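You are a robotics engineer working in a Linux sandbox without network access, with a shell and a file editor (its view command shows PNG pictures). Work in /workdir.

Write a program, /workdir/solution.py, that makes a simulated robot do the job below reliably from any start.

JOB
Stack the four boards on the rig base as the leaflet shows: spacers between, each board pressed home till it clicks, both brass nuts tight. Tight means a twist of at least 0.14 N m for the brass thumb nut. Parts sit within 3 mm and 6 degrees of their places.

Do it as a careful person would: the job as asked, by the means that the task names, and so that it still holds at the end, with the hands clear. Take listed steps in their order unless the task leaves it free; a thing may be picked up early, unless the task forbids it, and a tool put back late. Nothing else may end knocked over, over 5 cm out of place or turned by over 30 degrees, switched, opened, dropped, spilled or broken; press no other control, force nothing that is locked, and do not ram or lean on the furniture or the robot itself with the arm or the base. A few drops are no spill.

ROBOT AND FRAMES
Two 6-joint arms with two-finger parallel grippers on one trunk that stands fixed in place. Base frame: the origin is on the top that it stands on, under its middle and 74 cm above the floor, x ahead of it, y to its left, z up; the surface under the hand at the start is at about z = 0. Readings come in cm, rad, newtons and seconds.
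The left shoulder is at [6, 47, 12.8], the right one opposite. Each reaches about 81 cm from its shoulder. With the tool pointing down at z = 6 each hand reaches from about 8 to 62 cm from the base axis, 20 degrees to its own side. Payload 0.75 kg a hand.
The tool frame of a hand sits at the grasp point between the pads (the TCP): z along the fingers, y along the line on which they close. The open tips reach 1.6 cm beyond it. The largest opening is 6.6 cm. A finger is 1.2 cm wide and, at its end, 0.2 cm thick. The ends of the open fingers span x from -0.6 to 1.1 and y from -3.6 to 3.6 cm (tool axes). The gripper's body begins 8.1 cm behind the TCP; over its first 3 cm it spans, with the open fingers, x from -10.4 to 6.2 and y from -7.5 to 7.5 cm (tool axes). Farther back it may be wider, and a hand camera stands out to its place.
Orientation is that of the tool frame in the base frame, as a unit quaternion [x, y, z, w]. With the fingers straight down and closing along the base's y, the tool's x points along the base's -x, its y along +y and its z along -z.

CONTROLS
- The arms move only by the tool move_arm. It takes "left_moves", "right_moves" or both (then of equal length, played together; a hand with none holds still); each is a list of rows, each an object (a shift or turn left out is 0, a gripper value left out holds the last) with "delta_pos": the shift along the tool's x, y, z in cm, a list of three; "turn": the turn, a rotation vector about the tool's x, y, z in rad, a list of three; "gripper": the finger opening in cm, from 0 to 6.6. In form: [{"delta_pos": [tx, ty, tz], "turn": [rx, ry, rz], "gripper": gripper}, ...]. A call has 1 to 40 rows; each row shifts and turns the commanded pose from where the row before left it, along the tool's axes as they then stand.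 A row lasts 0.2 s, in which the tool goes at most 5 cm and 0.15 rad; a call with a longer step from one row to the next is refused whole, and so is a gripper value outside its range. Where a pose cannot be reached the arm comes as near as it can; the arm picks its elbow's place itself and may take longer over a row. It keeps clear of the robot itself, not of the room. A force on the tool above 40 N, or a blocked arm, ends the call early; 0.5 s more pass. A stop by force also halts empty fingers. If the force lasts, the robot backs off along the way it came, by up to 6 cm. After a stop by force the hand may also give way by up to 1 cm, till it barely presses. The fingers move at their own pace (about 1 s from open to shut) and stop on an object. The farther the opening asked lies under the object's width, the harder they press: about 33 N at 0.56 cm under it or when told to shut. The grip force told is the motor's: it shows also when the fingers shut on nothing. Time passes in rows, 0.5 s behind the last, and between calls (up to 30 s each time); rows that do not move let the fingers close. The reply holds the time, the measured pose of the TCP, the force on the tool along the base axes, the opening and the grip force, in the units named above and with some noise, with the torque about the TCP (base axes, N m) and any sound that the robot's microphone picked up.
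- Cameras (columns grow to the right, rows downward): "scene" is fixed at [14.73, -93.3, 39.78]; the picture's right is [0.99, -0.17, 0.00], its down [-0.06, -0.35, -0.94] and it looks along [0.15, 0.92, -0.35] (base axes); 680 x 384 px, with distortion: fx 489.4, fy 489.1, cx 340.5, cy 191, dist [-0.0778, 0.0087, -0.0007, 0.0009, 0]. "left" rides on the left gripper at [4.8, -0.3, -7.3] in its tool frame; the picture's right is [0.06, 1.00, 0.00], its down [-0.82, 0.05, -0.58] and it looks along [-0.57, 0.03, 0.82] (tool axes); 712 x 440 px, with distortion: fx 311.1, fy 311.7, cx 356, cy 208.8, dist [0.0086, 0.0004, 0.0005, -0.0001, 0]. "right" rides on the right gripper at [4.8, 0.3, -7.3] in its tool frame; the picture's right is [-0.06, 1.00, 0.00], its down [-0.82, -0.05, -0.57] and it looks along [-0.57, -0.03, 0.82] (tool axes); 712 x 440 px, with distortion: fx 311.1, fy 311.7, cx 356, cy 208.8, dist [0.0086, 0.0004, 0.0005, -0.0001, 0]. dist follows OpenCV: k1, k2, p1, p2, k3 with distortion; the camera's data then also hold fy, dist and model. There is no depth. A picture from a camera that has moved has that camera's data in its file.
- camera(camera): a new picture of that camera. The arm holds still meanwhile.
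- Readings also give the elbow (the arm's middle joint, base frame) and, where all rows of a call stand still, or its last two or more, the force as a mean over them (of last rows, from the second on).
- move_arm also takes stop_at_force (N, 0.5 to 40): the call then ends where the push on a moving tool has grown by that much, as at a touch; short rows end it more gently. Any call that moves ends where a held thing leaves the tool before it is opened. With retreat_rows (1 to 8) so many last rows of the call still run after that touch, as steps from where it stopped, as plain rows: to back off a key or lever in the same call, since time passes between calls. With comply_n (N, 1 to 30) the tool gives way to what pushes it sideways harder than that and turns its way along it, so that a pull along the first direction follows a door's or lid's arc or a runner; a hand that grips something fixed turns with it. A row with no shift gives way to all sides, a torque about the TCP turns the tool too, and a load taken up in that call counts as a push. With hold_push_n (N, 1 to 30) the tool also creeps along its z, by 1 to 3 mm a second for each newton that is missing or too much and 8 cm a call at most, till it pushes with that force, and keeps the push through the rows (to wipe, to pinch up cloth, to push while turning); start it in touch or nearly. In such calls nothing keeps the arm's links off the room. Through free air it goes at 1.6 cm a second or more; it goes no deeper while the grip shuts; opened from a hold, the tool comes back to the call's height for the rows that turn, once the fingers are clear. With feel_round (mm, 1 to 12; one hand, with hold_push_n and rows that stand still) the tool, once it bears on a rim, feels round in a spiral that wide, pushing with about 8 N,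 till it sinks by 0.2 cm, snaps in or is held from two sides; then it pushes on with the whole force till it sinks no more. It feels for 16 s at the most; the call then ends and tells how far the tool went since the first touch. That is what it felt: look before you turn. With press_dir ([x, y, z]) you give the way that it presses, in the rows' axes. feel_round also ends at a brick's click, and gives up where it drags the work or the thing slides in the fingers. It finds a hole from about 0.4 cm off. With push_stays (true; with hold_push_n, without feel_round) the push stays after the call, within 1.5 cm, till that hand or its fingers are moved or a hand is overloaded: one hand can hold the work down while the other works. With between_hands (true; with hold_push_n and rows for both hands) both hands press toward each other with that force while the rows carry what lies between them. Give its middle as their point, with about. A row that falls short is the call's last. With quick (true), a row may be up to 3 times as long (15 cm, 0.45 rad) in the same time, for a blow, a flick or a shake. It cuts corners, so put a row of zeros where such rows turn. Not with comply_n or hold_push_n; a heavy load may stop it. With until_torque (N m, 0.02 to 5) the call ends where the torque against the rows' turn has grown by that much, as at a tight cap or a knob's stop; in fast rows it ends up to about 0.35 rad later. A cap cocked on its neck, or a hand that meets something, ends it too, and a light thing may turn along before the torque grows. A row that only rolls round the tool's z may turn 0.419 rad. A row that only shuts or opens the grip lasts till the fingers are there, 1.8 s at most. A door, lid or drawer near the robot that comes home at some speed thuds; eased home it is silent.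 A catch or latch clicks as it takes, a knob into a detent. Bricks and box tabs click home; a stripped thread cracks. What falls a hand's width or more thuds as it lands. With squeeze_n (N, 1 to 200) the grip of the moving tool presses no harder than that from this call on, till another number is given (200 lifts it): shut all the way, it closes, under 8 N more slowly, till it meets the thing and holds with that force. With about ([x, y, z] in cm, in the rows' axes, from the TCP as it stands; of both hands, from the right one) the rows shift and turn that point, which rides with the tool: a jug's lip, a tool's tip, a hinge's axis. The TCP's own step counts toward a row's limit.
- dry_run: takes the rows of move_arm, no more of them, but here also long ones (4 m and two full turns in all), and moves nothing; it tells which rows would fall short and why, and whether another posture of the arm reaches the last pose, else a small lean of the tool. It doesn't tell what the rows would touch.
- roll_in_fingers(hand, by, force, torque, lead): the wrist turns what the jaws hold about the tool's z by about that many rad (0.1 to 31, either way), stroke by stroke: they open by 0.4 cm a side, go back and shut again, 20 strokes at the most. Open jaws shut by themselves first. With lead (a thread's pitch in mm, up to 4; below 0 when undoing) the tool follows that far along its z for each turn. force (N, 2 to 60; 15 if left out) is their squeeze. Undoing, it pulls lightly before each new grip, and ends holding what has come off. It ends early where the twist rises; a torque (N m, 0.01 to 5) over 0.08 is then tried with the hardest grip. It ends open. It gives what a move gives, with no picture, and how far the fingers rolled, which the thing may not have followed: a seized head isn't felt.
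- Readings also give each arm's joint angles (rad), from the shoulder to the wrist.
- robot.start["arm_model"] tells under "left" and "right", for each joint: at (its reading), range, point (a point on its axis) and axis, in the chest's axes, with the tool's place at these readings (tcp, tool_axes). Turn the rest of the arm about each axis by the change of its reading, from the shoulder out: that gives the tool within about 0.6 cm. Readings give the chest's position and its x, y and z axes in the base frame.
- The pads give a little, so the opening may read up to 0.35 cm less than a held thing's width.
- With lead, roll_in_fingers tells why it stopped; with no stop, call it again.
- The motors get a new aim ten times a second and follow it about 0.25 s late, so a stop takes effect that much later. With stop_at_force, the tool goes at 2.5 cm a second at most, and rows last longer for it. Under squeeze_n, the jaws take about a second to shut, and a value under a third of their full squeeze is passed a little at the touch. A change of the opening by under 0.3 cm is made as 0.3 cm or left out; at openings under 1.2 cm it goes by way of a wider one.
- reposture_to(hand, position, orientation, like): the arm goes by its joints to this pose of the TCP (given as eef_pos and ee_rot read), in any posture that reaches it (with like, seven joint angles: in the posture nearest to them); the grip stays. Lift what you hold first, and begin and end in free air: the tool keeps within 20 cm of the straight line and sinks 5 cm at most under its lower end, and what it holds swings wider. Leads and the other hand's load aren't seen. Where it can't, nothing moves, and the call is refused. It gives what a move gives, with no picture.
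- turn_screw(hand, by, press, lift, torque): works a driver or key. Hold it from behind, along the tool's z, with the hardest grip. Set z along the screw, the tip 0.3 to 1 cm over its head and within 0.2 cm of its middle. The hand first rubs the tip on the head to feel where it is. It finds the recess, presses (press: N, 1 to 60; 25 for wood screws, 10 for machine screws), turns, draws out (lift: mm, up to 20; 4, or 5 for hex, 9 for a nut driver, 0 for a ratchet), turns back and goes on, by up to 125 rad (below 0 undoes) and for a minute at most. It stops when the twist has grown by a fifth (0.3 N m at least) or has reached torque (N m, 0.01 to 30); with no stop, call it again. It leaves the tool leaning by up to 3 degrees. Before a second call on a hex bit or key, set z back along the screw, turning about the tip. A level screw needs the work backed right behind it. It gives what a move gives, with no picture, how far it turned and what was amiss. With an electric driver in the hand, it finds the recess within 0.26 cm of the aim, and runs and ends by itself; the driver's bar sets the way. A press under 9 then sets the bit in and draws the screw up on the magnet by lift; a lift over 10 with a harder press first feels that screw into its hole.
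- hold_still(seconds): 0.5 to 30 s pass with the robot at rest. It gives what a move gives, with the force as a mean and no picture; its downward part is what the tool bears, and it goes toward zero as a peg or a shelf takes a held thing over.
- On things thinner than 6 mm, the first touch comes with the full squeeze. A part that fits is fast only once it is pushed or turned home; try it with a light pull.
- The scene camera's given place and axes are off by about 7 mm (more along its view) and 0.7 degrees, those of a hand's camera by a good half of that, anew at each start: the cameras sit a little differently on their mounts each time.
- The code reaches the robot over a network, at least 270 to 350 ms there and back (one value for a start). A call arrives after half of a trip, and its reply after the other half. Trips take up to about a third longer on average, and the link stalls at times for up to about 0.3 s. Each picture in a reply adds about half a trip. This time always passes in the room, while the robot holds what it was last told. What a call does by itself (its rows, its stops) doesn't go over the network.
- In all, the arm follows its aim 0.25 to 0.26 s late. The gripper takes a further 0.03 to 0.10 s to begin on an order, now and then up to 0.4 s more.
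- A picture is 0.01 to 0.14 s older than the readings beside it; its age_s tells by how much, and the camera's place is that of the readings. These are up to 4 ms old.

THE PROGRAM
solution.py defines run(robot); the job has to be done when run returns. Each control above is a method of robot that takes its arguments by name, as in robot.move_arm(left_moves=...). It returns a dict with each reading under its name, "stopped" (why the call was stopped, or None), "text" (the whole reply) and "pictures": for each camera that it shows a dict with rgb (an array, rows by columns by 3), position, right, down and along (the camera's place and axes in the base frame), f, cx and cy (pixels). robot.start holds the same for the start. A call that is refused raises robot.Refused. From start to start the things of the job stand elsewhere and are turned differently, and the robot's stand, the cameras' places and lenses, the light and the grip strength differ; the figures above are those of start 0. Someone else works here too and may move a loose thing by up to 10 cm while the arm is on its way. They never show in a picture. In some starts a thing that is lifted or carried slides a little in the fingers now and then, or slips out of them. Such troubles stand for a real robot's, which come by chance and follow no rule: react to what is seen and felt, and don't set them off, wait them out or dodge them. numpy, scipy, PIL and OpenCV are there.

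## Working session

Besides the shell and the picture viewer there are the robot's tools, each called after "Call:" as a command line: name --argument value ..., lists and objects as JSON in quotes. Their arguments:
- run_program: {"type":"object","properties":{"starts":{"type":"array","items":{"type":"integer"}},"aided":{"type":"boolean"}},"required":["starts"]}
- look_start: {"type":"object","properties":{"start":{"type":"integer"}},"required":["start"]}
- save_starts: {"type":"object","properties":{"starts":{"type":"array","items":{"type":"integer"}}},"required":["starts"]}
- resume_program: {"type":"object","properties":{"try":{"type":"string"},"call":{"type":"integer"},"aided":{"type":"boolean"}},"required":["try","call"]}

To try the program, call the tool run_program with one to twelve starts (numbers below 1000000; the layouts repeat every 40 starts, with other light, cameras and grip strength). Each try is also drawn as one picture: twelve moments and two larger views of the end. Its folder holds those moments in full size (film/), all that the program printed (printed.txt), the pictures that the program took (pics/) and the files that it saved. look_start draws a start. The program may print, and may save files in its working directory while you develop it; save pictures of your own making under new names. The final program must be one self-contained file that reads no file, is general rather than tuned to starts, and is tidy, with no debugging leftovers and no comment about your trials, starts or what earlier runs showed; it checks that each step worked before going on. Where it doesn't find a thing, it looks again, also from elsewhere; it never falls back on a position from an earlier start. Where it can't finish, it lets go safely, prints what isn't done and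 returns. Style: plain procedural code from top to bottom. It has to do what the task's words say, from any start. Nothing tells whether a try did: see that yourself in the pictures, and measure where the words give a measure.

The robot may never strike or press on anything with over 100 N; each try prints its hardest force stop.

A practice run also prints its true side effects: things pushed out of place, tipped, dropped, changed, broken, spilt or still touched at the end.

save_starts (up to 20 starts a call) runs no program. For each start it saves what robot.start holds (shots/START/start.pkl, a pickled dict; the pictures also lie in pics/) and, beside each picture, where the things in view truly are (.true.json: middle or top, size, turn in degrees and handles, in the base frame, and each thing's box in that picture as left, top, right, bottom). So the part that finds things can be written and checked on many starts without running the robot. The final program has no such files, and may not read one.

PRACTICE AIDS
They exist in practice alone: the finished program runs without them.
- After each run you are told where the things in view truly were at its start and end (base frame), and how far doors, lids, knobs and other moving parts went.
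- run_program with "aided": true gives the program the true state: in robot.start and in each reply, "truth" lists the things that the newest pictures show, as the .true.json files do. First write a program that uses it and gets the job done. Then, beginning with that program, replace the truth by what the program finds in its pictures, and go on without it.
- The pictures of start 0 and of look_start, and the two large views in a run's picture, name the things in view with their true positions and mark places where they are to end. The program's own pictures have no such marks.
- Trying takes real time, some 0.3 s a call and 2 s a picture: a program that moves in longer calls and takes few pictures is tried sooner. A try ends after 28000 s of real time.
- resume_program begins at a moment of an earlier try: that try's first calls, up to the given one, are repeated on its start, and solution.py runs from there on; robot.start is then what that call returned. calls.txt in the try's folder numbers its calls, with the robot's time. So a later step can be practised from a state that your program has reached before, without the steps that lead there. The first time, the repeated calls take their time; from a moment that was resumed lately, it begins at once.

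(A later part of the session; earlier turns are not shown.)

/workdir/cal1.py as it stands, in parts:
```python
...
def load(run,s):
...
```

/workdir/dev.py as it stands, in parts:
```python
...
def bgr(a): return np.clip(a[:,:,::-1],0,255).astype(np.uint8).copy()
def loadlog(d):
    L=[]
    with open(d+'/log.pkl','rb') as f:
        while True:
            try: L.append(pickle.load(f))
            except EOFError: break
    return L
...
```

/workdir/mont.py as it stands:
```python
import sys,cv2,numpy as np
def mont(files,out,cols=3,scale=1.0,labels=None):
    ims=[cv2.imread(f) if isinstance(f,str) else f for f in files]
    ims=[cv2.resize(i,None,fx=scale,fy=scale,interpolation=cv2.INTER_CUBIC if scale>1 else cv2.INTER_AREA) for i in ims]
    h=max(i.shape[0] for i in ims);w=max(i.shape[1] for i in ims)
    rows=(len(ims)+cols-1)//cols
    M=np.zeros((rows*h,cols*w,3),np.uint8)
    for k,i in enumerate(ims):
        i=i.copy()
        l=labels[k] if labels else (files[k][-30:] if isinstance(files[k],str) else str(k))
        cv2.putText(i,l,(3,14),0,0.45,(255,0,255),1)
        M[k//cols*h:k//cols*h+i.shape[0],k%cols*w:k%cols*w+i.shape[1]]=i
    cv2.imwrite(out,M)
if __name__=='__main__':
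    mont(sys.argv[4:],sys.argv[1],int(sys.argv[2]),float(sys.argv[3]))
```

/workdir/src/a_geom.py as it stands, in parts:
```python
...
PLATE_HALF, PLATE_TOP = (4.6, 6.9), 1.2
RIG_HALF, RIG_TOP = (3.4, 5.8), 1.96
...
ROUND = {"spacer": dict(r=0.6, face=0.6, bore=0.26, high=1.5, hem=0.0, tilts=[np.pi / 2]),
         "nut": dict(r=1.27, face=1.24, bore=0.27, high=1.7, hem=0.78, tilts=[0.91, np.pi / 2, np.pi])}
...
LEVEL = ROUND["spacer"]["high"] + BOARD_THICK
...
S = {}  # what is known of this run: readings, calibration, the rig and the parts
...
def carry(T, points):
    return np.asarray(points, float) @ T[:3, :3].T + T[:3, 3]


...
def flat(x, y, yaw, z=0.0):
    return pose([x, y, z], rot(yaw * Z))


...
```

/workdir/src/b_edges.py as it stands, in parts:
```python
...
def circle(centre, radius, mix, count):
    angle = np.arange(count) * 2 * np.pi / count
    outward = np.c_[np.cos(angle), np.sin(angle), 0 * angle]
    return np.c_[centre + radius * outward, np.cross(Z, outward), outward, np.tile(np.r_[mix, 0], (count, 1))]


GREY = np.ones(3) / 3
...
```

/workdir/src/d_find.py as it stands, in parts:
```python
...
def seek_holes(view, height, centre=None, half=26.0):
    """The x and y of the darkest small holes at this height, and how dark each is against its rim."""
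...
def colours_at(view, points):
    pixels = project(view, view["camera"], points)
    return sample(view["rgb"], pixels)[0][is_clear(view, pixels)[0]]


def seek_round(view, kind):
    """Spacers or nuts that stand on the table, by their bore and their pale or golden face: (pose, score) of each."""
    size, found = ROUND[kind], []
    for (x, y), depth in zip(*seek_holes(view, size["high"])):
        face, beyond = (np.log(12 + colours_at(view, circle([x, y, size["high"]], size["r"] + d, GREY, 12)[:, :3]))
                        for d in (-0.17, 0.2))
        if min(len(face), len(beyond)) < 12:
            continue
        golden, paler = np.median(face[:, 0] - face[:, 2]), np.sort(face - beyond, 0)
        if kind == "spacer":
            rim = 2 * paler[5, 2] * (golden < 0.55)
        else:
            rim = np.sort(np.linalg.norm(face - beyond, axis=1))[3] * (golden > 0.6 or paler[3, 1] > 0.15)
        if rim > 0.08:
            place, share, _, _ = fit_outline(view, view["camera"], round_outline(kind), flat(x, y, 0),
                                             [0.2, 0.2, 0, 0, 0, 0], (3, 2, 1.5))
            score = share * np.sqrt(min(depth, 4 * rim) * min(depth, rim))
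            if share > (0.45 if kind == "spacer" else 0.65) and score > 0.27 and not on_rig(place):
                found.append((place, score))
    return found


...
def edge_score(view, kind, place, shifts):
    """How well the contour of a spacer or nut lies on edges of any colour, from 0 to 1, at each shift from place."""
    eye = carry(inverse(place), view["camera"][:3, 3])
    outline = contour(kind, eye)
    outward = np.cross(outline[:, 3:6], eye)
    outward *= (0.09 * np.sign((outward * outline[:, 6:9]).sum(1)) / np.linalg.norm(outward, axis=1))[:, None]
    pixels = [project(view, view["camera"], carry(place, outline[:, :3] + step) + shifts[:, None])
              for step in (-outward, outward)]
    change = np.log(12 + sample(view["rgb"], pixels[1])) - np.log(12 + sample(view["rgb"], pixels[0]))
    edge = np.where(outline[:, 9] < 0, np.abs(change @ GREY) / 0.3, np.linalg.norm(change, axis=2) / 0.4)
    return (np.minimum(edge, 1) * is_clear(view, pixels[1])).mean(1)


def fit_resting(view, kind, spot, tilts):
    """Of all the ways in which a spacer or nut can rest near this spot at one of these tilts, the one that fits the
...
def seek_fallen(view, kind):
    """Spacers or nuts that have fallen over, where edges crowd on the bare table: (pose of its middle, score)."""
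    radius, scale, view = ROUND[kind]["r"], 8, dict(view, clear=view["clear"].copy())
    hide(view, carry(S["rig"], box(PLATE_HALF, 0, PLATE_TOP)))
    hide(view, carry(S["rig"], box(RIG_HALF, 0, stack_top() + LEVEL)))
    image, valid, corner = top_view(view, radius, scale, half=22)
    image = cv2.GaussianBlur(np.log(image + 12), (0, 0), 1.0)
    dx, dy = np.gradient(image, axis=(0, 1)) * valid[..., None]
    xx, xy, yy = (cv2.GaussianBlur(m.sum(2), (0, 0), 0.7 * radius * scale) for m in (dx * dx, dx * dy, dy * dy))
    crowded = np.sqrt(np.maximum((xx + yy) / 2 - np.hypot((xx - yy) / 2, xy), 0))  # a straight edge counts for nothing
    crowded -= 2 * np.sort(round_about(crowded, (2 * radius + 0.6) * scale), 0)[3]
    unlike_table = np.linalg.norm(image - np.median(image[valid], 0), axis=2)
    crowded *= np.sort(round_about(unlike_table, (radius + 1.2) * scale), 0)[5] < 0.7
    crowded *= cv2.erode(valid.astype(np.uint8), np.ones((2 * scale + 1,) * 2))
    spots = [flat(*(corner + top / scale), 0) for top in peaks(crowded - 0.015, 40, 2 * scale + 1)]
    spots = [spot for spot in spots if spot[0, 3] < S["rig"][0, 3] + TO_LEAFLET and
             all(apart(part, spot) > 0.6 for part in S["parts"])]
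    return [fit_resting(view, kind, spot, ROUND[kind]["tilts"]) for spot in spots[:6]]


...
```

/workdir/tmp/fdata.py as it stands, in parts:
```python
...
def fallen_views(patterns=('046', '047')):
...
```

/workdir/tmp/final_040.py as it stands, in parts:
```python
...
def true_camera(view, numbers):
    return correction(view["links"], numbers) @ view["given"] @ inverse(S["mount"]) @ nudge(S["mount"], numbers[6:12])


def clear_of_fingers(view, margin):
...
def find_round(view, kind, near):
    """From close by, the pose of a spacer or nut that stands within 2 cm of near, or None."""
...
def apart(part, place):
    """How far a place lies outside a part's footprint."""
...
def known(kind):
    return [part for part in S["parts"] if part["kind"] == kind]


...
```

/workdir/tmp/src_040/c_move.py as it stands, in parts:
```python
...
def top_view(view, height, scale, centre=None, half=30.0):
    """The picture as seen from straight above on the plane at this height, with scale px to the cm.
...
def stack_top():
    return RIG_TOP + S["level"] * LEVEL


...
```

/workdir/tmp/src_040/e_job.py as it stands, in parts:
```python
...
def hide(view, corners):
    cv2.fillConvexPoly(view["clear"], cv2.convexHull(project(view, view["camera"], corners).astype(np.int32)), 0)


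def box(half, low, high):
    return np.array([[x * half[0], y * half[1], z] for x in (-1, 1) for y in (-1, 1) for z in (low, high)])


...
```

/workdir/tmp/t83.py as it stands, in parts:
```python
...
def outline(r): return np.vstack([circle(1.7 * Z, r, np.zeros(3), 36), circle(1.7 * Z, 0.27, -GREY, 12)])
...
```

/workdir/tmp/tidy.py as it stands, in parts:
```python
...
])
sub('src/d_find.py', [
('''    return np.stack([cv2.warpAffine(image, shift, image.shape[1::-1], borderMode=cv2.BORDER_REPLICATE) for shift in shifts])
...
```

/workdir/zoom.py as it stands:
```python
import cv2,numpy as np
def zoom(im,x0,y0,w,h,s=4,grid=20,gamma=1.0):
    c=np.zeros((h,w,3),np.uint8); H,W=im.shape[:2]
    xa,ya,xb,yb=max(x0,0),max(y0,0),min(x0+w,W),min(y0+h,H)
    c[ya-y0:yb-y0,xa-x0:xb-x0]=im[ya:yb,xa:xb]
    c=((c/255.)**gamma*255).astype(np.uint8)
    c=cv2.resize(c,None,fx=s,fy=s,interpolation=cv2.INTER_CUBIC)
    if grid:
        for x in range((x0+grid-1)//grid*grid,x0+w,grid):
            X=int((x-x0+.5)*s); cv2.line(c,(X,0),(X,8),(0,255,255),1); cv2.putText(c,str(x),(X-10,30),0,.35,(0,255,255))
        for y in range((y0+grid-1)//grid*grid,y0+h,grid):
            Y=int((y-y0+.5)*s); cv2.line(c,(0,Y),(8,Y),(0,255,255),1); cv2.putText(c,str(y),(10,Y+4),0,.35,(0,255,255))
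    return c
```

```bash
cd /workdir; cat > tmp/t91.py <<'EOF'
import sys; sys.path.insert(0,'/workdir')
import pickle, numpy as np, cv2
from dev import mont
ims=[]
def tag(o):
    z=o['z'].copy(); cv2.putText(z,'%.2f %.0f/%s'%(o['sc'],o['tilt'],o['ttilt']),(2,14),0,.5,(255,0,255),1); cv2.putText(z,'%s %d'%(o['run'][9:],o['n']),(2,185),0,.45,(255,0,255),1); return z
n=pickle.load(open('tmp/cand_nut.pkl','rb')); s=pickle.load(open('tmp/cand_spacer.pkl','rb'))
ims+=[tag(o) for o in n if o['lab']==2 and o['ok'] and abs(o['tilt']-o['ttilt'])>9][:5]
ims+=[tag(o) for o in n if o['lab']==2 and o['ttilt']==180 and o['tilt']>170][:3]
ims+=[tag(o) for o in sorted([o for o in n if o['lab']==0],key=lambda o:-o['sc'])[:8]]
ims+=[tag(o) for o in sorted([o for o in s if o['lab']==0],key=lambda o:-o['sc'])[:8]]
mont(ims,'tmp/o.png',8,1,labels=[' ']*99)
print([ (o['run'][9:],o['n'],round(o['tilt']),round(o['sc'],2),round(o['ang'])) for o in n if o['lab']==2 and o['ttilt']==180])
EOF
python3 tmp/t91.py
```

```text
[('2644', 93, 180, np.float64(0.96), 26), ('2644', 95, 180, np.float64(0.5), 4), ('2644', 97, 52, np.float64(0.77), 39), ('2644', 99, 180, np.float64(0.92), 38), ('2644', 103, 52, np.float64(0.96), 26), ('2808', 102, 180, np.float64(0.85), 32), ('2808', 104, 180, np.float64(0.96), 10), ('2808', 112, 52, np.float64(0.85), 31), ('2808', 114, 180, np.float64(0.92), 11), ('2808', 116, 180, np.float64(0.98), 17), ('2808', 118, 180, np.float64(0.98), 15), ('2808', 120, 180, np.float64(0.99), 19), ('2808', 122, 180, np.float64(0.98), 33), ('2808', 124, 90, np.float64(0.51), 44), ('2808', 126, 180, np.float64(0.94), 49), ('2808', 130, 180, np.float64(0.84), 27), ('2808', 132, 180, np.float64(0.86), 38), ('2808', 140, 52, np.float64(0.67), 53), ('2849', 95, 180, np.float64(1.0), 21), ('2849',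 97, 180, np.float64(0.89), 11)]
```

View /workdir/tmp/o.png

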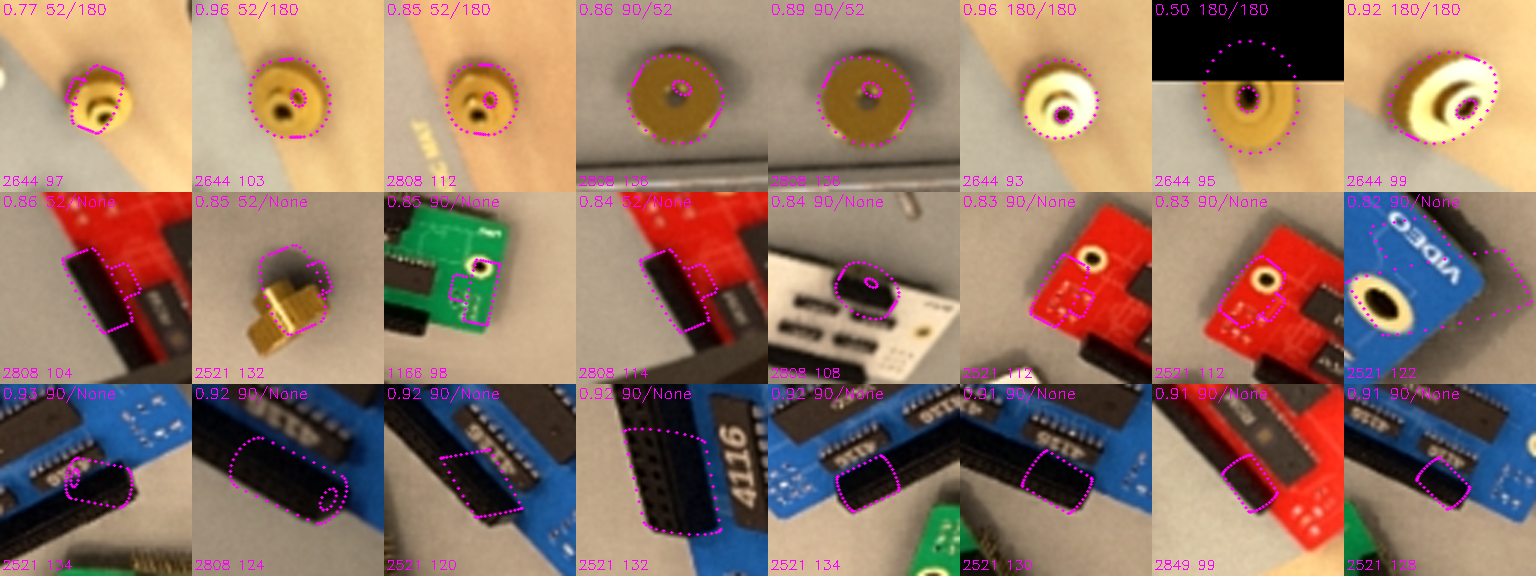

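```bash
cd /workdir; cat > tmp/t92.py <<'EOF'
import pickle, numpy as np
np.set_printoptions(precision=2, suppress=True, linewidth=160)
for kind in ('nut','spacer'):
    c=[o for o in pickle.load(open(f'tmp/cand_{kind}.pkl','rb')) if o['lab']<3 and len(o['rings'][0.5])>8 and len(o['rings']['out'])>4]
    for o in c:
        f=np.log(12+np.median(o['rings'][0.5],0)); b=np.log(12+np.median(o['rings']['out'],0))
        o['f']=np.r_[f[0]-f[1], f[1]-f[2], f[0]-f[2], f-b, o['sc']]
    print(kind,'  R-G G-B R-B dR dG dB sc')
    for lab in (2,1,0):
        F=np.array([o['f'] for o in c if o['lab']==lab and (lab<2 or o['ok']) and (lab==2 or o['sc']>.6)])
        print(lab,len(F)); print(np.percentile(F,[0,3,25,50,75,97,100],axis=0))
    for o in c:
        rg,gb,rb,dr,dg,db,sc=o['f']
        o['g']= (0<=rg+0.05<0.55 and (gb>0.3 or dg>0.15)) if kind=='nut' else (rb<0.55 and db>0.08)
    for lab in (2,1,0):
        F=[o for o in c if o['lab']==lab and (lab<2 or o['ok'])]
        print(' lab',lab,len(F),'pass',sum(o['g'] for o in F), np.sort([o['sc'] for o in F if o['g']])[::-1 if lab<2 else 1][:10])
        if lab==2: print([o['f'] for o in F if not o['g']])
EOF
python3 tmp/t92.py
```

```text
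nut   R-G G-B R-B dR dG dB sc
2 90
[[ 0.01  0.18  0.26 -0.32 -0.6  -1.53  0.71]
 [ 0.07  0.35  0.36 -0.28 -0.48 -1.4   0.75]
 [ 0.3   0.8   1.1  -0.15 -0.36 -1.21  0.9 ]
 [ 0.34  1.    1.35 -0.09 -0.3  -1.04  0.96]
 [ 0.36  1.06  1.43 -0.03 -0.15 -0.63  0.99]
 [ 0.42  1.16  1.56  0.14  0.31  0.23  1.  ]
 [ 0.46  1.26  1.7   0.17  0.36  0.47  1.  ]]
1 3
[[ 0.13  0.22  0.35 -0.01 -0.01 -0.01  0.62]
 [ 0.13  0.22  0.35  0.01  0.    0.    0.62]
 [ 0.13  0.22  0.35  0.08  0.07  0.07  0.62]
 [ 0.13  0.22  0.35  0.17  0.16  0.15  0.63]
 [ 0.2   0.29  0.49  0.17  0.16  0.15  0.64]
 [ 0.26  0.36  0.62  0.17  0.16  0.15  0.65]
 [ 0.27  0.36  0.64  0.17  0.16  0.15  0.65]]
0 109
[[-0.8  -0.49 -1.27 -1.34 -1.92 -2.06  0.6 ]
 [-0.73 -0.48 -1.16 -1.29 -1.48 -1.78  0.61]
 [ 0.22  0.15  0.37 -0.53 -1.03 -1.17  0.66]
 [ 0.87  0.23  1.08 -0.13 -0.61 -0.67  0.7 ]
 [ 1.2   0.34  1.51  0.09 -0.27 -0.23  0.75]
 [ 1.66  0.54  2.15  0.32  0.28  0.33  0.84]
 [ 1.82  0.91  2.48  0.68  0.43  0.54  0.86]]
 lab 2 90 pass 90 [0.71 0.73 0.75 0.75 0.76 0.77 0.78 0.8  0.8  0.81]
[]
 lab 1 97 pass 36 [0.65 0.63 0.62 0.58 0.55 0.54 0.53 0.52 0.51 0.51]
 lab 0 172 pass 26 [0.85 0.78 0.73 0.73 0.71 0.68 0.66 0.64 0.58 0.56]
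spacer   R-G G-B R-B dR dG dB sc
2 90
[[-0.    0.01  0.01 -0.    0.09  0.24  0.64]
 [ 0.    0.01  0.01  0.01  0.17  0.29  0.7 ]
 [ 0.02  0.15  0.17  0.14  0.3   0.39  0.78]
 [ 0.1   0.17  0.27  0.19  0.34  0.44  0.85]
 [ 0.12  0.19  0.31  0.32  0.37  0.53  0.89]
 [ 0.14  0.21  0.35  0.46  0.45  0.59  0.96]
 [ 0.14  0.23  0.37  0.5   0.52  0.62  0.98]]
1 101
[[ 0.01  0.15  0.2  -0.35 -0.57 -1.46  0.66]
 [ 0.05  0.24  0.3  -0.29 -0.44 -1.28  0.69]
 [ 0.26  0.84  1.11 -0.1  -0.21 -0.98  0.75]
 [ 0.34  1.03  1.37 -0.   -0.12 -0.78  0.8 ]
 [ 0.37  1.08  1.46  0.04  0.02 -0.34  0.83]
 [ 0.44  1.19  1.6   0.17  0.3   0.41  0.9 ]
 [ 0.49  1.35  1.81  0.32  0.35  0.49  0.93]]
0 111
[[-0.6  -0.51 -1.11 -1.8  -1.8  -1.99  0.6 ]
 [-0.44 -0.39 -0.89 -1.63 -1.73 -1.85  0.62]
 [ 0.19  0.09  0.32 -1.13 -1.07 -1.25  0.73]
 [ 0.38  0.26  0.85 -0.32 -0.67 -0.85  0.82]
 [ 0.79  0.4   1.5  -0.02 -0.2  -0.44  0.86]
 [ 1.63  1.14  2.09  0.2   0.24  0.17  0.92]
 [ 1.68  1.18  2.11  0.71  0.29  0.32  0.93]]
 lab 2 90 pass 90 [0.64 0.65 0.7  0.7  0.7  0.72 0.72 0.73 0.73 0.74]
[]
 lab 1 103 pass 10 [0.86 0.85 0.84 0.84 0.83 0.83 0.83 0.83 0.79 0.78]
 lab 0 172 pass 16 [0.89 0.88 0.88 0.86 0.83 0.72 0.71 0.61 0.6  0.51]
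```

```bash
cd /workdir; python3 - <<'EOF'
p='src/d_find.py'; s=open(p).read()
old=s[s.index('def seek_round'):s.index('        if rim > 0.08:')]
new='''def contrast(view, kind, centre, inner, outer):
    """How much a ring about centre stands out from a wider one, if it is white (spacer), golden or glinting (nut)."""
    face, beyond = (np.log(12 + colours_at(view, circle(centre, r, GREY, 12)[:, :3])) for r in (inner, outer))
    if min(len(face), len(beyond)) < 12:
        return 0
    golden, paler = np.median(face[:, 0] - face[:, 2]), np.sort(face - beyond, 0)
    if kind == "spacer":
        return 2 * paler[5, 2] * (golden < 0.55)
    return np.sort(np.linalg.norm(face - beyond, axis=1))[3] * (golden > 0.6 or paler[3, 1] > 0.15)


def seek_round(view, kind):
    """Spacers or nuts that stand on the table, by their bore and their face: (pose, score) of each."""
    size, found = ROUND[kind], []
    for (x, y), depth in zip(*seek_holes(view, size["high"])):
        rim = contrast(view, kind, [x, y, size["high"]], size["r"] - 0.17, size["r"] + 0.2)
'''
s=s.replace(old,new)
s=s.replace('''    edge = np.where(outline[:, 9] < 0, np.abs(change @ GREY) / 0.3, np.linalg.norm(change, axis=2) / 0.4)
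''','''    edge = np.linalg.norm(change, axis=2) / np.where(outline[:, 9] < 0, 1.0, 0.4)  # a bore's edge is the starker one
''')
s=s.replace('''    return [fit_resting(view, kind, spot, ROUND[kind]["tilts"]) for spot in spots[:6]]
''','''    fits = [fit_resting(view, kind, spot, ROUND[kind]["tilts"]) for spot in spots[:6]]
    return [fit for fit in fits if contrast(view, kind, fit[0][:3, 3], radius / 2, radius + 0.6) > 0.12]
''')
open(p,'w').write(s)
EOF
export OMP_NUM_THREADS=1; (python3 tmp/t90.py nut > tmp/n.txt 2>&1 &  python3 tmp/t90.py spacer > tmp/s.txt 2>&1; wait); cat tmp/n.txt tmp/s.txt; python3 tmp/t91.py; cat devhook.py | head -60
```

```text
nut 0 72 [0.29 0.6  0.65 0.68 0.76 0.83 0.86]
nut 1 5 [0.45 0.46 0.48 0.5  0.5  0.51 0.51]
nut 2 82 [0.67 0.77 0.86 0.95 1.   1.   1.  ]
nut 3 12 [0. 0. 0. 0. 0. 0. 0.]
wrong tilt [('047_start2521', 104, 90, 52, np.float64(0.81), np.True_, 42), ('047_start2644', 97, 52, 180, np.float64(0.77), np.True_, 39), ('047_start2644', 103, 52, 180, np.float64(0.91), np.True_, 26), ('047_start2808', 136, 90, 52, np.float64(0.83), np.True_, 43), ('047_start2808', 136, 90, 52, np.float64(0.85), np.True_, 43), ('047_start2808', 140, 52, 180, np.float64(0.67), np.False_, 53)]
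spacer 0 15 [0.31 0.35 0.42 0.5  0.87 0.89 0.89]
spacer 1 7 [0.78 0.78 0.81 0.83 0.84 0.85 0.85]
spacer 2 91 [0.64 0.7  0.78 0.85 0.92 0.96 0.98]
spacer 3 9 [0. 0. 0. 0. 0. 0. 0.]
wrong tilt []
[('2644', 93, 180, np.float64(0.96), 26), ('2644', 97, 52, np.float64(0.77), 39), ('2644', 103, 52, np.float64(0.91), 26), ('2808', 102, 180, np.float64(0.85), 32), ('2808', 104, 180, np.float64(0.96), 10), ('2808', 112, 180, np.float64(0.83), 31), ('2808', 114, 180, np.float64(0.92), 11), ('2808', 116, 180, np.float64(0.98), 17), ('2808', 118, 180, np.float64(0.98), 15), ('2808', 120, 180, np.float64(0.99), 19), ('2808', 126, 180, np.float64(0.94), 49), ('2808', 130, 180, np.float64(0.84), 27), ('2808', 132, 180, np.float64(0.83), 38), ('2808', 140, 52, np.float64(0.67), 53), ('2849', 95, 180, np.float64(1.0), 21)]

# ---- development hooks (never part of the final file)
import pickle, time, traceback, copy
np.set_printoptions(suppress=True, linewidth=200, precision=2)
class Spy:
    def __init__(self, robot):
        self._r = robot; self.start = robot.start; self.Refused = robot.Refused; self.n = 0; self.truth = robot.start.get('truth')
    def __getattr__(self, name):
        def call(**k):
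            r = getattr(self._r, name)(**k)
            if name != 'dry_run': self.n += 1
            if isinstance(r, dict):
                if r.get('truth'): self.truth = r['truth']
                dump('call', self.n, name, k, {a: b for a, b in r.items() if a != 'pictures'})
                if r.get('heard') or r.get('stopped'): LOG('  !', self.n, name, r.get('heard'), (r.get('stopped') or '')[:110], r.get('right_opening'))
            return r
        return call
def dump(*a):
    with open('log.pkl', 'ab') as f: pickle.dump(a, f)
def LOG(*a):
    with open('trace.txt', 'a') as f: print(*a, file=f)
def fmt(x):
    if isinstance(x, np.ndarray) and x.shape == (6,): return str((x * [10, 10, 10, 57, 57, 57]).round(1))
    if isinstance(x, (float, np.floating)): return '%.2f' % x
    return str(x)
def trace(tag, *a):
    r = S['reply']; LOG('  ', ROBOT.n, tag, *map(fmt, a), *([] if tag in ('rig', 'load', 'board', 'round', 'spacer', 'fallen', 'calibration') else ['F', r['right_wrist_force'], 'Tz', r['right_ft_torque'][2]]))
_look = look
def look(robot):
    v = _look(robot); w = dict(v); w['rgb'] = cv2.imencode('.png', v['rgb'].astype(np.uint8))[1]; w.pop('clear')
    dump('view', robot.n, w, S.get('tag'), {k: v for k, v in S.items() if k not in ('reply', 'sightings')}); return v
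def snap(robot):
    dump('state', robot.n, {k: v for k, v in S.items() if k != 'reply'})
def tie(robot):
    t = [t for t in robot.start.get('truth') or [] if t['name'] == 'rig base'] or truths(robot, 'rig base')
    if t: t = t[0]; S['own'] = S['rig'] @ inverse(flat(*t['centre'][:2], np.radians(t['yaw'] + 90)))
def own(p): return carry(S['own'], p)
def truths(robot, name): return [t for t in robot.truth or [] if t['name'] == name]
def tagged(name):
    f = globals()[name]
    def g(robot, *a, **k):
        old = S.get('tag'); S['tag'] = name
        if name == 'survey' and 'own' not in S: tie(robot)
        if name in ('put_on', 'stand_up') or name == 'tighten': snap(robot); LOG(robot.n, name, *[x for x in a if not isinstance(x, np.ndarray)], 't', S['reply']['clock'])
        try: return f(robot, *a, **k)
        finally: S['tag'] = old
    globals()[name] = g
for _n in ('calibrate', 'survey', 'pick', 'hover', 'put_on', 'is_in_place', 'stand_up', 'next_part', 'locate_rig', 'tighten'): tagged(_n)
def restore(robot, run, n):
    global ROBOT
    robot = ROBOT = Spy(robot); robot.n = n; S.update(load=None, clicks=0)
    with open(f'/workdir/runs/{run}/log.pkl', 'rb') as f:
        while True:
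            try: e = pickle.load(f)
            except EOFError: break
            if e[1] > n: break
            if e[0] == 'state': S.update(e[2])
            if e[0] == 'view': S.update(e[4])
            if e[0] == 'call' and 'right_eef_pos' in e[4]: last = e[4]
            if e[0] == 'call' and e[4].get('truth'): robot.truth = e[4]['truth']
```

View /workdir/tmp/o.png

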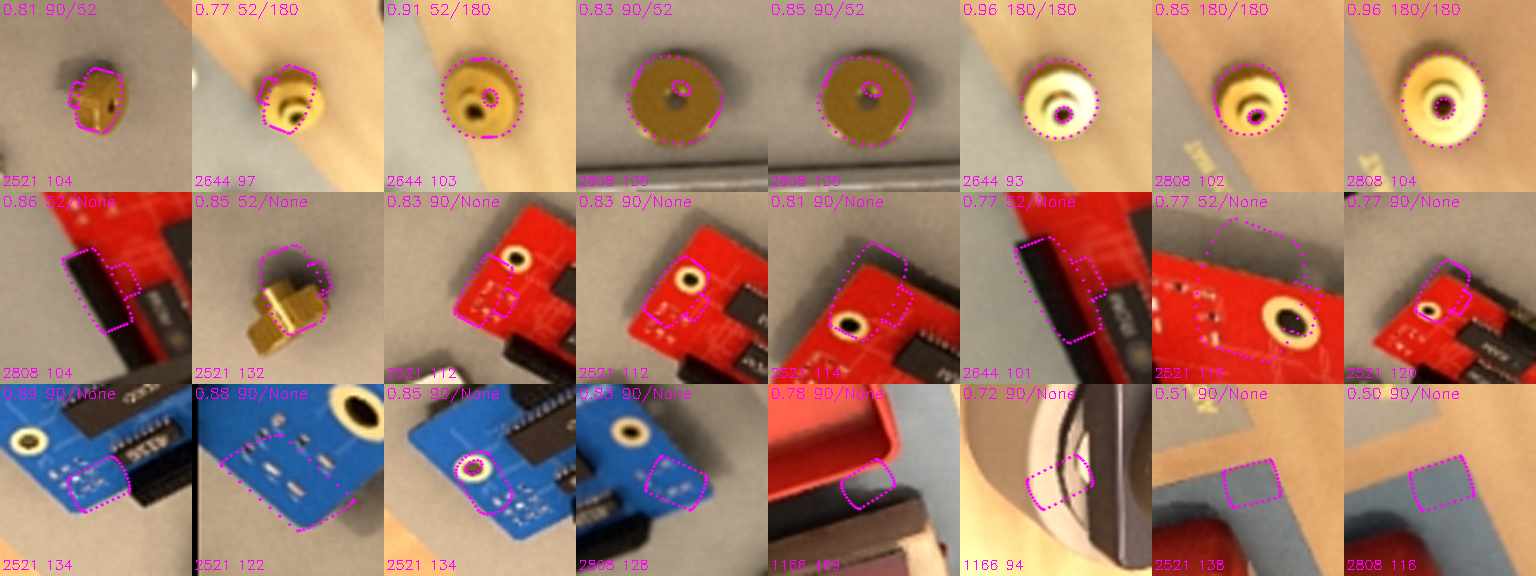

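```bash
cd /workdir; python3 - <<'EOF'
p='src/d_find.py'; s=open(p).read()
old=s[s.index('    golden, paler = np.median'):s.index('def seek_round')]
new='''    (red, green, blue), paler = np.median(face, 0), np.sort(face - beyond, 0)
    if kind == "spacer":
        return 2 * paler[5, 2] * (abs(red - blue) < 0.55)
    is_brass = red - blue > 0.6 and red - green < 0.7 or paler[3, 1] > 0.15
    return np.sort(np.linalg.norm(face - beyond, axis=1))[3] * is_brass


'''
s=s.replace(old,new)
s=s.replace('''    radius, scale, view = ROUND[kind]["r"], 8, dict(view, clear=view["clear"].copy())
    hide(view, carry(S["rig"], box(PLATE_HALF, 0, PLATE_TOP)))
    hide(view, carry(S["rig"], box(RIG_HALF, 0, stack_top() + LEVEL)))
    image, valid, corner = top_view(view, radius, scale, half=22)
''','''    radius, scale, table = ROUND[kind]["r"], 8, dict(view, clear=view["clear"].copy())
    hide(table, carry(S["rig"], box(PLATE_HALF, 0, PLATE_TOP)))
    hide(table, carry(S["rig"], box(RIG_HALF, 0, stack_top() + LEVEL)))
    image, valid, corner = top_view(table, radius, scale, half=22)
''')
s=s.replace('fits = [fit_resting(view, kind, spot, ROUND[kind]["tilts"]) for spot in spots[:6]]','fits = [fit_resting(table, kind, spot, ROUND[kind]["tilts"]) for spot in spots[:6]]')
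open(p,'w').write(s)
EOF
cat > tmp/t93.py <<'EOF'
from fdata import *
import pickle
ims=[]
miss={(o['run'],o['n']):(k,o) for k in ('nut','spacer') for o in pickle.load(open(f'/workdir/tmp/cand_{k}.pkl','rb')) if o['lab']==3}
for v, things in fallen_views():
    if (v['run'],v['n']) in miss:
        k,o=miss[(v['run'],v['n'])]; t=min(things,key=lambda t:np.linalg.norm(t['u']-o['u']))
        place,sc=fit_resting(v,k,flat(*t['p'][:2],0),ROUND[k]['tilts']); r=ROUND[k]['r']
        c=dev.contrast(v,k,place[:3,3],r/2,r+.6)
        u=o['u']; z=zoom(bgr(v['rgb']),int(u[0])-40,int(u[1])-40,80,80,2,0)
        cv2.putText(z,'%s %.2f c%.2f'%(k[0],sc,c),(2,14),0,.5,(255,0,255),1); cv2.putText(z,'%s %d'%(v['run'][9:],v['n']),(2,155),0,.45,(255,0,255),1); ims.append(z)
mont(ims,'tmp/o.png',8,1,labels=[' ']*99)
EOF
export OMP_NUM_THREADS=1; (python3 tmp/t90.py nut > tmp/n.txt 2>&1 &  python3 tmp/t90.py spacer > tmp/s.txt 2>&1; wait); cat tmp/n.txt tmp/s.txt; python3 tmp/t93.py
```

```text
nut 0 16 [0.29 0.5  0.61 0.66 0.75 0.81 0.85]
nut 1 10 [0.44 0.44 0.45 0.48 0.51 0.51 0.51]
nut 2 82 [0.67 0.77 0.86 0.95 1.   1.   1.  ]
nut 3 12 [0. 0. 0. 0. 0. 0. 0.]
wrong tilt [('047_start2521', 104, 90, 52, np.float64(0.81), np.True_, 42), ('047_start2644', 97, 52, 180, np.float64(0.77), np.True_, 39), ('047_start2644', 103, 52, 180, np.float64(0.91), np.True_, 26), ('047_start2808', 136, 90, 52, np.float64(0.83), np.True_, 43), ('047_start2808', 136, 90, 52, np.float64(0.85), np.True_, 43), ('047_start2808', 140, 52, 180, np.float64(0.67), np.False_, 53)]
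spacer 0 11 [0.31 0.34 0.4  0.44 0.72 0.76 0.78]
spacer 1 6 [0.78 0.78 0.8  0.83 0.84 0.84 0.84]
spacer 2 91 [0.64 0.7  0.78 0.85 0.92 0.96 0.98]
spacer 3 9 [0. 0. 0. 0. 0. 0. 0.]
wrong tilt []
```

View /workdir/tmp/o.png

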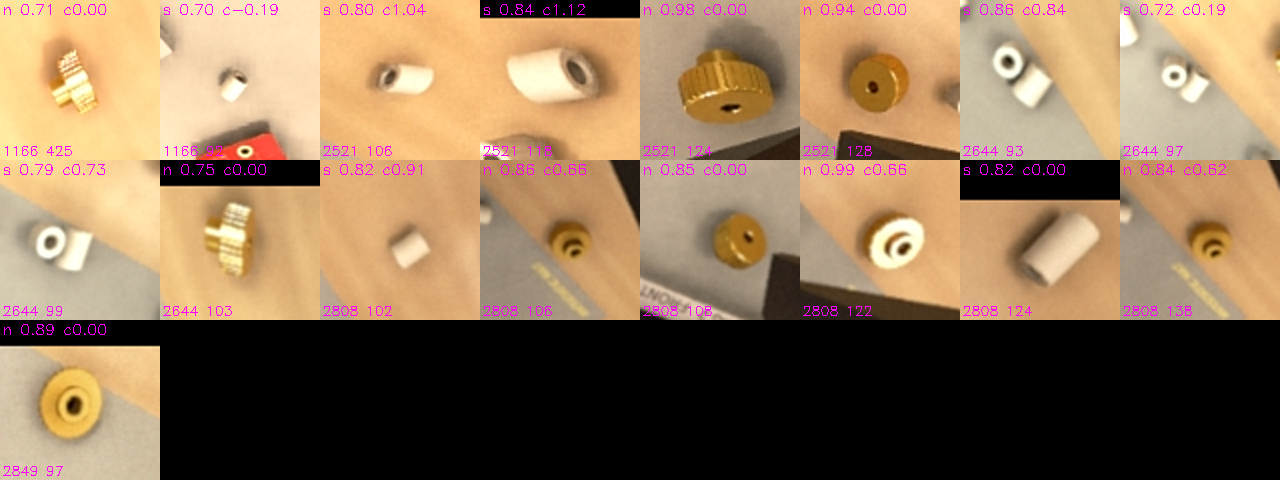

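```bash
cd /workdir; python3 - <<'EOF'
p='src/d_find.py'; s=open(p).read()
old=s[s.index('    (red, green, blue), paler = np.median'):s.index('def seek_round')]
new='''    (red, green, blue), paler = face.T, face - beyond
    if kind == "spacer":
        return 2 * np.sort(paler[:, 2])[5] * (abs(np.median(red - blue)) < 0.55)
    is_brass = (red - blue > 0.6) & (red - green < 0.7) | (paler[:, 1] > 0.15)
    return np.sort(np.linalg.norm(paler, axis=1))[3] * (is_brass.sum() > 6)


'''
s=s.replace(old,new)
open(p,'w').write(s)
EOF
ls -t tmp/t8*.py | head -12; grep -l seek_round tmp/t8*.py tmp/t7*.py; cat $(grep -l seek_round tmp/t8*.py | tail -1)
```

```text
tmp/t89.py
tmp/t88.py
tmp/t87.py
tmp/t86.py
tmp/t85.py
tmp/t84.py
tmp/t83.py
tmp/t82.py
tmp/t81.py
tmp/t80.py
tmp/t8.py
tmp/t81.py
tmp/t87.py
from fdata import *
ims = []
for v, things in fallen_views():
    for t in things:
        if t['ok'] and t['kind'] == 'nut' and t['tilt'] > 170:
            r = [round(s, 2) for p, s in seek_round(v, 'nut') if np.hypot(*(p[:2, 3] - t['p'][:2])) < 1.5]
            z = zoom(bgr(v['rgb']), int(t['u'][0]) - 32, int(t['u'][1]) - 32, 64, 64, 4, 0); cv2.putText(z, '%s %.0f %s' % (v['run'][9:], t['ang'], r and r[0]), (2, 14), 0, .5, (255, 0, 255), 1); ims.append(z)
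mont(ims[:18], 'tmp/o.png', 6, 1, labels=[' '] * 99); print(len(ims))
```

```bash
cd /workdir; cat tmp/t81.py; echo ----; cat tmp/t82.py | head -40; ls runs | cut -c1-3 | uniq -c | tail -15
```

```text
from rebuild import *
view_of, ns = rebuild('042_start3391'); print(S['rig'][:2, 3], S['numbers']); S['level'] = 4
pickle.dump({k: v for k, v in S.items() if k != 'sightings'}, open('/workdir/tmp/state3391.pkl', 'wb'))
for n in (543, 574):
    view = view_of(n); size = ROUND['nut']
    for (x, y), depth in list(zip(*seek_holes(view, size["high"])))[:1]:
        face, beyond = (np.log(12 + colours_at(view, circle([x, y, size["high"]], size["r"] + d, GREY, 12)[:, :3])) for d in (-0.17, 0.2))
        print(n, x, y, 'depth', depth, 'golden', np.median(face[:, 0] - face[:, 2]), 'paler B', np.sort((face - beyond)[:, 2])[3], 'paler G', np.sort((face - beyond)[:, 1])[3], 'rim', np.sort(np.linalg.norm(face - beyond, axis=1))[3])
        print(fit_outline(view, view["camera"], round_outline('nut'), flat(x, y, 0), [0.2, 0.2, 0, 0, 0, 0], (3, 2, 1.5))[1:3], seek_round(view, 'nut'))
for n in [n for n in ns if n >= 475]:
    view = view_of(n); print(n, [(p[:2, 3], round(s, 2)) for p, s in seek_round(view, 'nut')], [(p[:3, 3], round(np.arccos(p[2, 2]), 2), round(s, 2)) for p, s in seek_fallen(view, 'nut')])
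----
from rebuild import *
view_of, ns = rebuild('042_start3391'); S['level'] = 4
ims = []
for n in (543, 574, 369):
    view = view_of(n); size = ROUND['nut']
    for (x, y), depth in zip(*seek_holes(view, size["high"])):
        if x < 22 and abs(y + 23) < 2: break
    place, share, count, _ = fit_outline(view, view["camera"], round_outline('nut'), flat(x, y, 0), [0.2, 0.2, 0, 0, 0, 0], (3, 2, 1.5))
    u = project(view, view['camera'], carry(place, 1.7 * Z)); off = (int(u[0]) - 25, int(u[1]) - 25)
    z = zoom(bgr(view['rgb']), *off, 50, 50, 10, 0)
    draw(z, view, carry(place, round_outline('nut')[:, :3]), r=2, off=off, s=10)
    pts, found, normal, _ = find_edges(view, view['camera'], round_outline('nut'), place, 2)
    for f in found: cv2.circle(z, tuple(((f - off + .5) * 10).astype(int)), 2, (255, 255, 0), -1)
    ims.append(z)
    print(n, share, count, 'contour', fit_contour(view, 'nut', place, [0.3, 0.3, 0.05, 0, 0, 0])[1:3], 'free z', [(f[0][2, 3], f[1]) for f in [fit_outline(view, view["camera"], round_outline('nut'), flat(x, y, 0), [0.3, 0.3, 1, 0, 0, 0], (3, 2, 1.5))]],
          'other reaches', [fit_outline(view, view["camera"], round_outline('nut'), flat(x, y, 0), [0.2, 0.2, 0, 0, 0, 0], r)[1] for r in ((3, 2, 2), (3, 2.5, 2.5), (3, 3, 3))])
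cv2.imwrite('/workdir/tmp/m1.png', np.hstack(ims))
      1 032
      1 033
      1 034
      1 035
      1 036
     12 037
      1 038
      1 039
     12 040
     12 041
     12 042
      1 044
      1 045
      1 046
      8 047
```

```bash
cd /workdir; cat > tmp/t94.py <<'EOF'
import sys; sys.path.insert(0,'/workdir'); sys.path.insert(0,'/workdir/tmp')
import dev; from dev import *
import final_040 as old
dev.trace = lambda *a: None
old.S = S
from collections import Counter
C = Counter(); ims = []; flips = []
for d in sorted(glob.glob('/workdir/runs/037_start*'))[int(sys.argv[1])::2]:
    L = loadlog(d); state = [e for e in L if e[0] == 'state'][0][2]; parts = state['parts']
    for e in L:
        if e[0] != 'view': continue
        S.update(state); v = dict(e[2]); v['rgb'] = cv2.imdecode(v['rgb'], 1).astype(np.float32)
        if e[3] in ('calibrate', 'survey'):
            v['camera'] = true_camera(v, S['numbers']); v['clear'] = clear_of_fingers(v, 5)
            for kind in ROUND:
                a, b = old.seek_round(v, kind), seek_round(v, kind)
                for name, F in (('old', a), ('new', b)):
                    for p, s in F:
                        listed = any(q['kind'] == kind and apart(q, p) < 0.3 for q in parts); covered = any(q['kind'] not in (kind, 'spacer') and apart(q, p) <= 0 for q in parts)
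                        C[kind, name, 'listed' if listed else 'covered' if covered else 'other'] += 1
                        if not listed and not covered: print(d[-9:], e[1], kind, name, p[:2, 3], round(s, 2))
        elif e[3] == 'pick' and e[4]['level'] == 4:
            S.update(e[4]); v['clear'] = clear_of_fingers(v, 5)
            part = min(known('nut'), key=lambda q: np.linalg.norm(q['place'][:2, 3] - v['tool'][:2, 3]), default=None)
            if part: flips.append([fit_resting(v, 'nut', part['place'], [t])[1] for t in (0, np.pi)])
print(sorted(C.items())); print(np.array(flips).T)
EOF
cat > tmp/t95.py <<'EOF'
from fdata import *
for v, things in fallen_views():
    for t in things:
        if t['kind'] == 'nut' and t['tilt'] > 170 and t['ok']:
            p = flat(*t['p'][:2], 0); print(v['run'][9:], v['n'], v['tag'], round(t['ang']), round(v['camera'][2, 3]), np.array([fit_resting(v, 'nut', p, [k])[1] for k in (0, np.pi)]), 'find_round', find_round(v, 'nut', p) is not None, 'seek_round', any(apart(dict(kind='nut', place=q), p) < 0 for q, s in seek_round(v, 'nut')))
EOF
export OMP_NUM_THREADS=1; (python3 tmp/t94.py 0 > tmp/n.txt 2>&1 &  python3 tmp/t94.py 1 > tmp/s.txt 2>&1; wait); cat tmp/n.txt tmp/s.txt; python3 tmp/t95.py
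```

```text
[(('nut', 'new', 'listed'), 76), (('nut', 'old', 'listed'), 67), (('spacer', 'new', 'covered'), 39), (('spacer', 'new', 'listed'), 203), (('spacer', 'old', 'covered'), 39), (('spacer', 'old', 'listed'), 203)]
[[1.   1.   0.98 0.97 0.98 0.96 0.98 0.94 0.98 1.   1.   0.96 0.99]
 [0.89 0.91 0.86 0.83 0.87 0.85 0.86 0.81 0.85 0.89 0.87 0.89 0.91]]
[(('nut', 'new', 'listed'), 70), (('nut', 'old', 'listed'), 65), (('spacer', 'new', 'covered'), 27), (('spacer', 'new', 'listed'), 228), (('spacer', 'old', 'covered'), 27), (('spacer', 'old', 'listed'), 228)]
[[1.   0.97 0.98 0.98 0.98 0.97 0.99 0.97 0.97 0.99 0.99 0.98]
 [0.91 0.83 0.86 0.87 0.89 0.85 0.88 0.86 0.87 0.88 0.89 0.89]]
2644 93 data 26 31 [0.83 0.95] find_round False seek_round False
2644 97 data 39 31 [0.69 0.76] find_round True seek_round False
2644 99 data 38 31 [0.84 0.93] find_round False seek_round False
2644 103 data 26 31 [0.81 0.94] find_round False seek_round False
2808 102 data 32 31 [0.76 0.84] find_round True seek_round False
2808 104 data 10 31 [0.85 0.95] find_round True seek_round True
2808 106 data 44 31 [0.77 0.86] find_round True seek_round False
2808 108 data 43 31 [0.83 0.89] find_round False seek_round False
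2808 112 data 31 31 [0.76 0.83] find_round True seek_round False
2808 114 data 11 31 [0.88 0.94] find_round True seek_round True
2808 116 close 17 22 [0.8  0.98] find_round False seek_round False
2808 118 close 15 22 [0.9  0.99] find_round False seek_round False
2808 120 close 19 21 [0.82 0.98] find_round False seek_round False
2808 122 data 33 31 [0.9  0.99] find_round False seek_round False
2808 130 data 27 32 [0.75 0.83] find_round True seek_round False
2808 132 close 38 21 [0.79 0.83] find_round False seek_round False
2808 138 data 43 31 [0.78 0.84] find_round True seek_round False
2849 95 data 21 30 [0.83 1.  ] find_round False seek_round False
2849 97 data 11 30 [0.82 0.89] find_round True seek_round False
```

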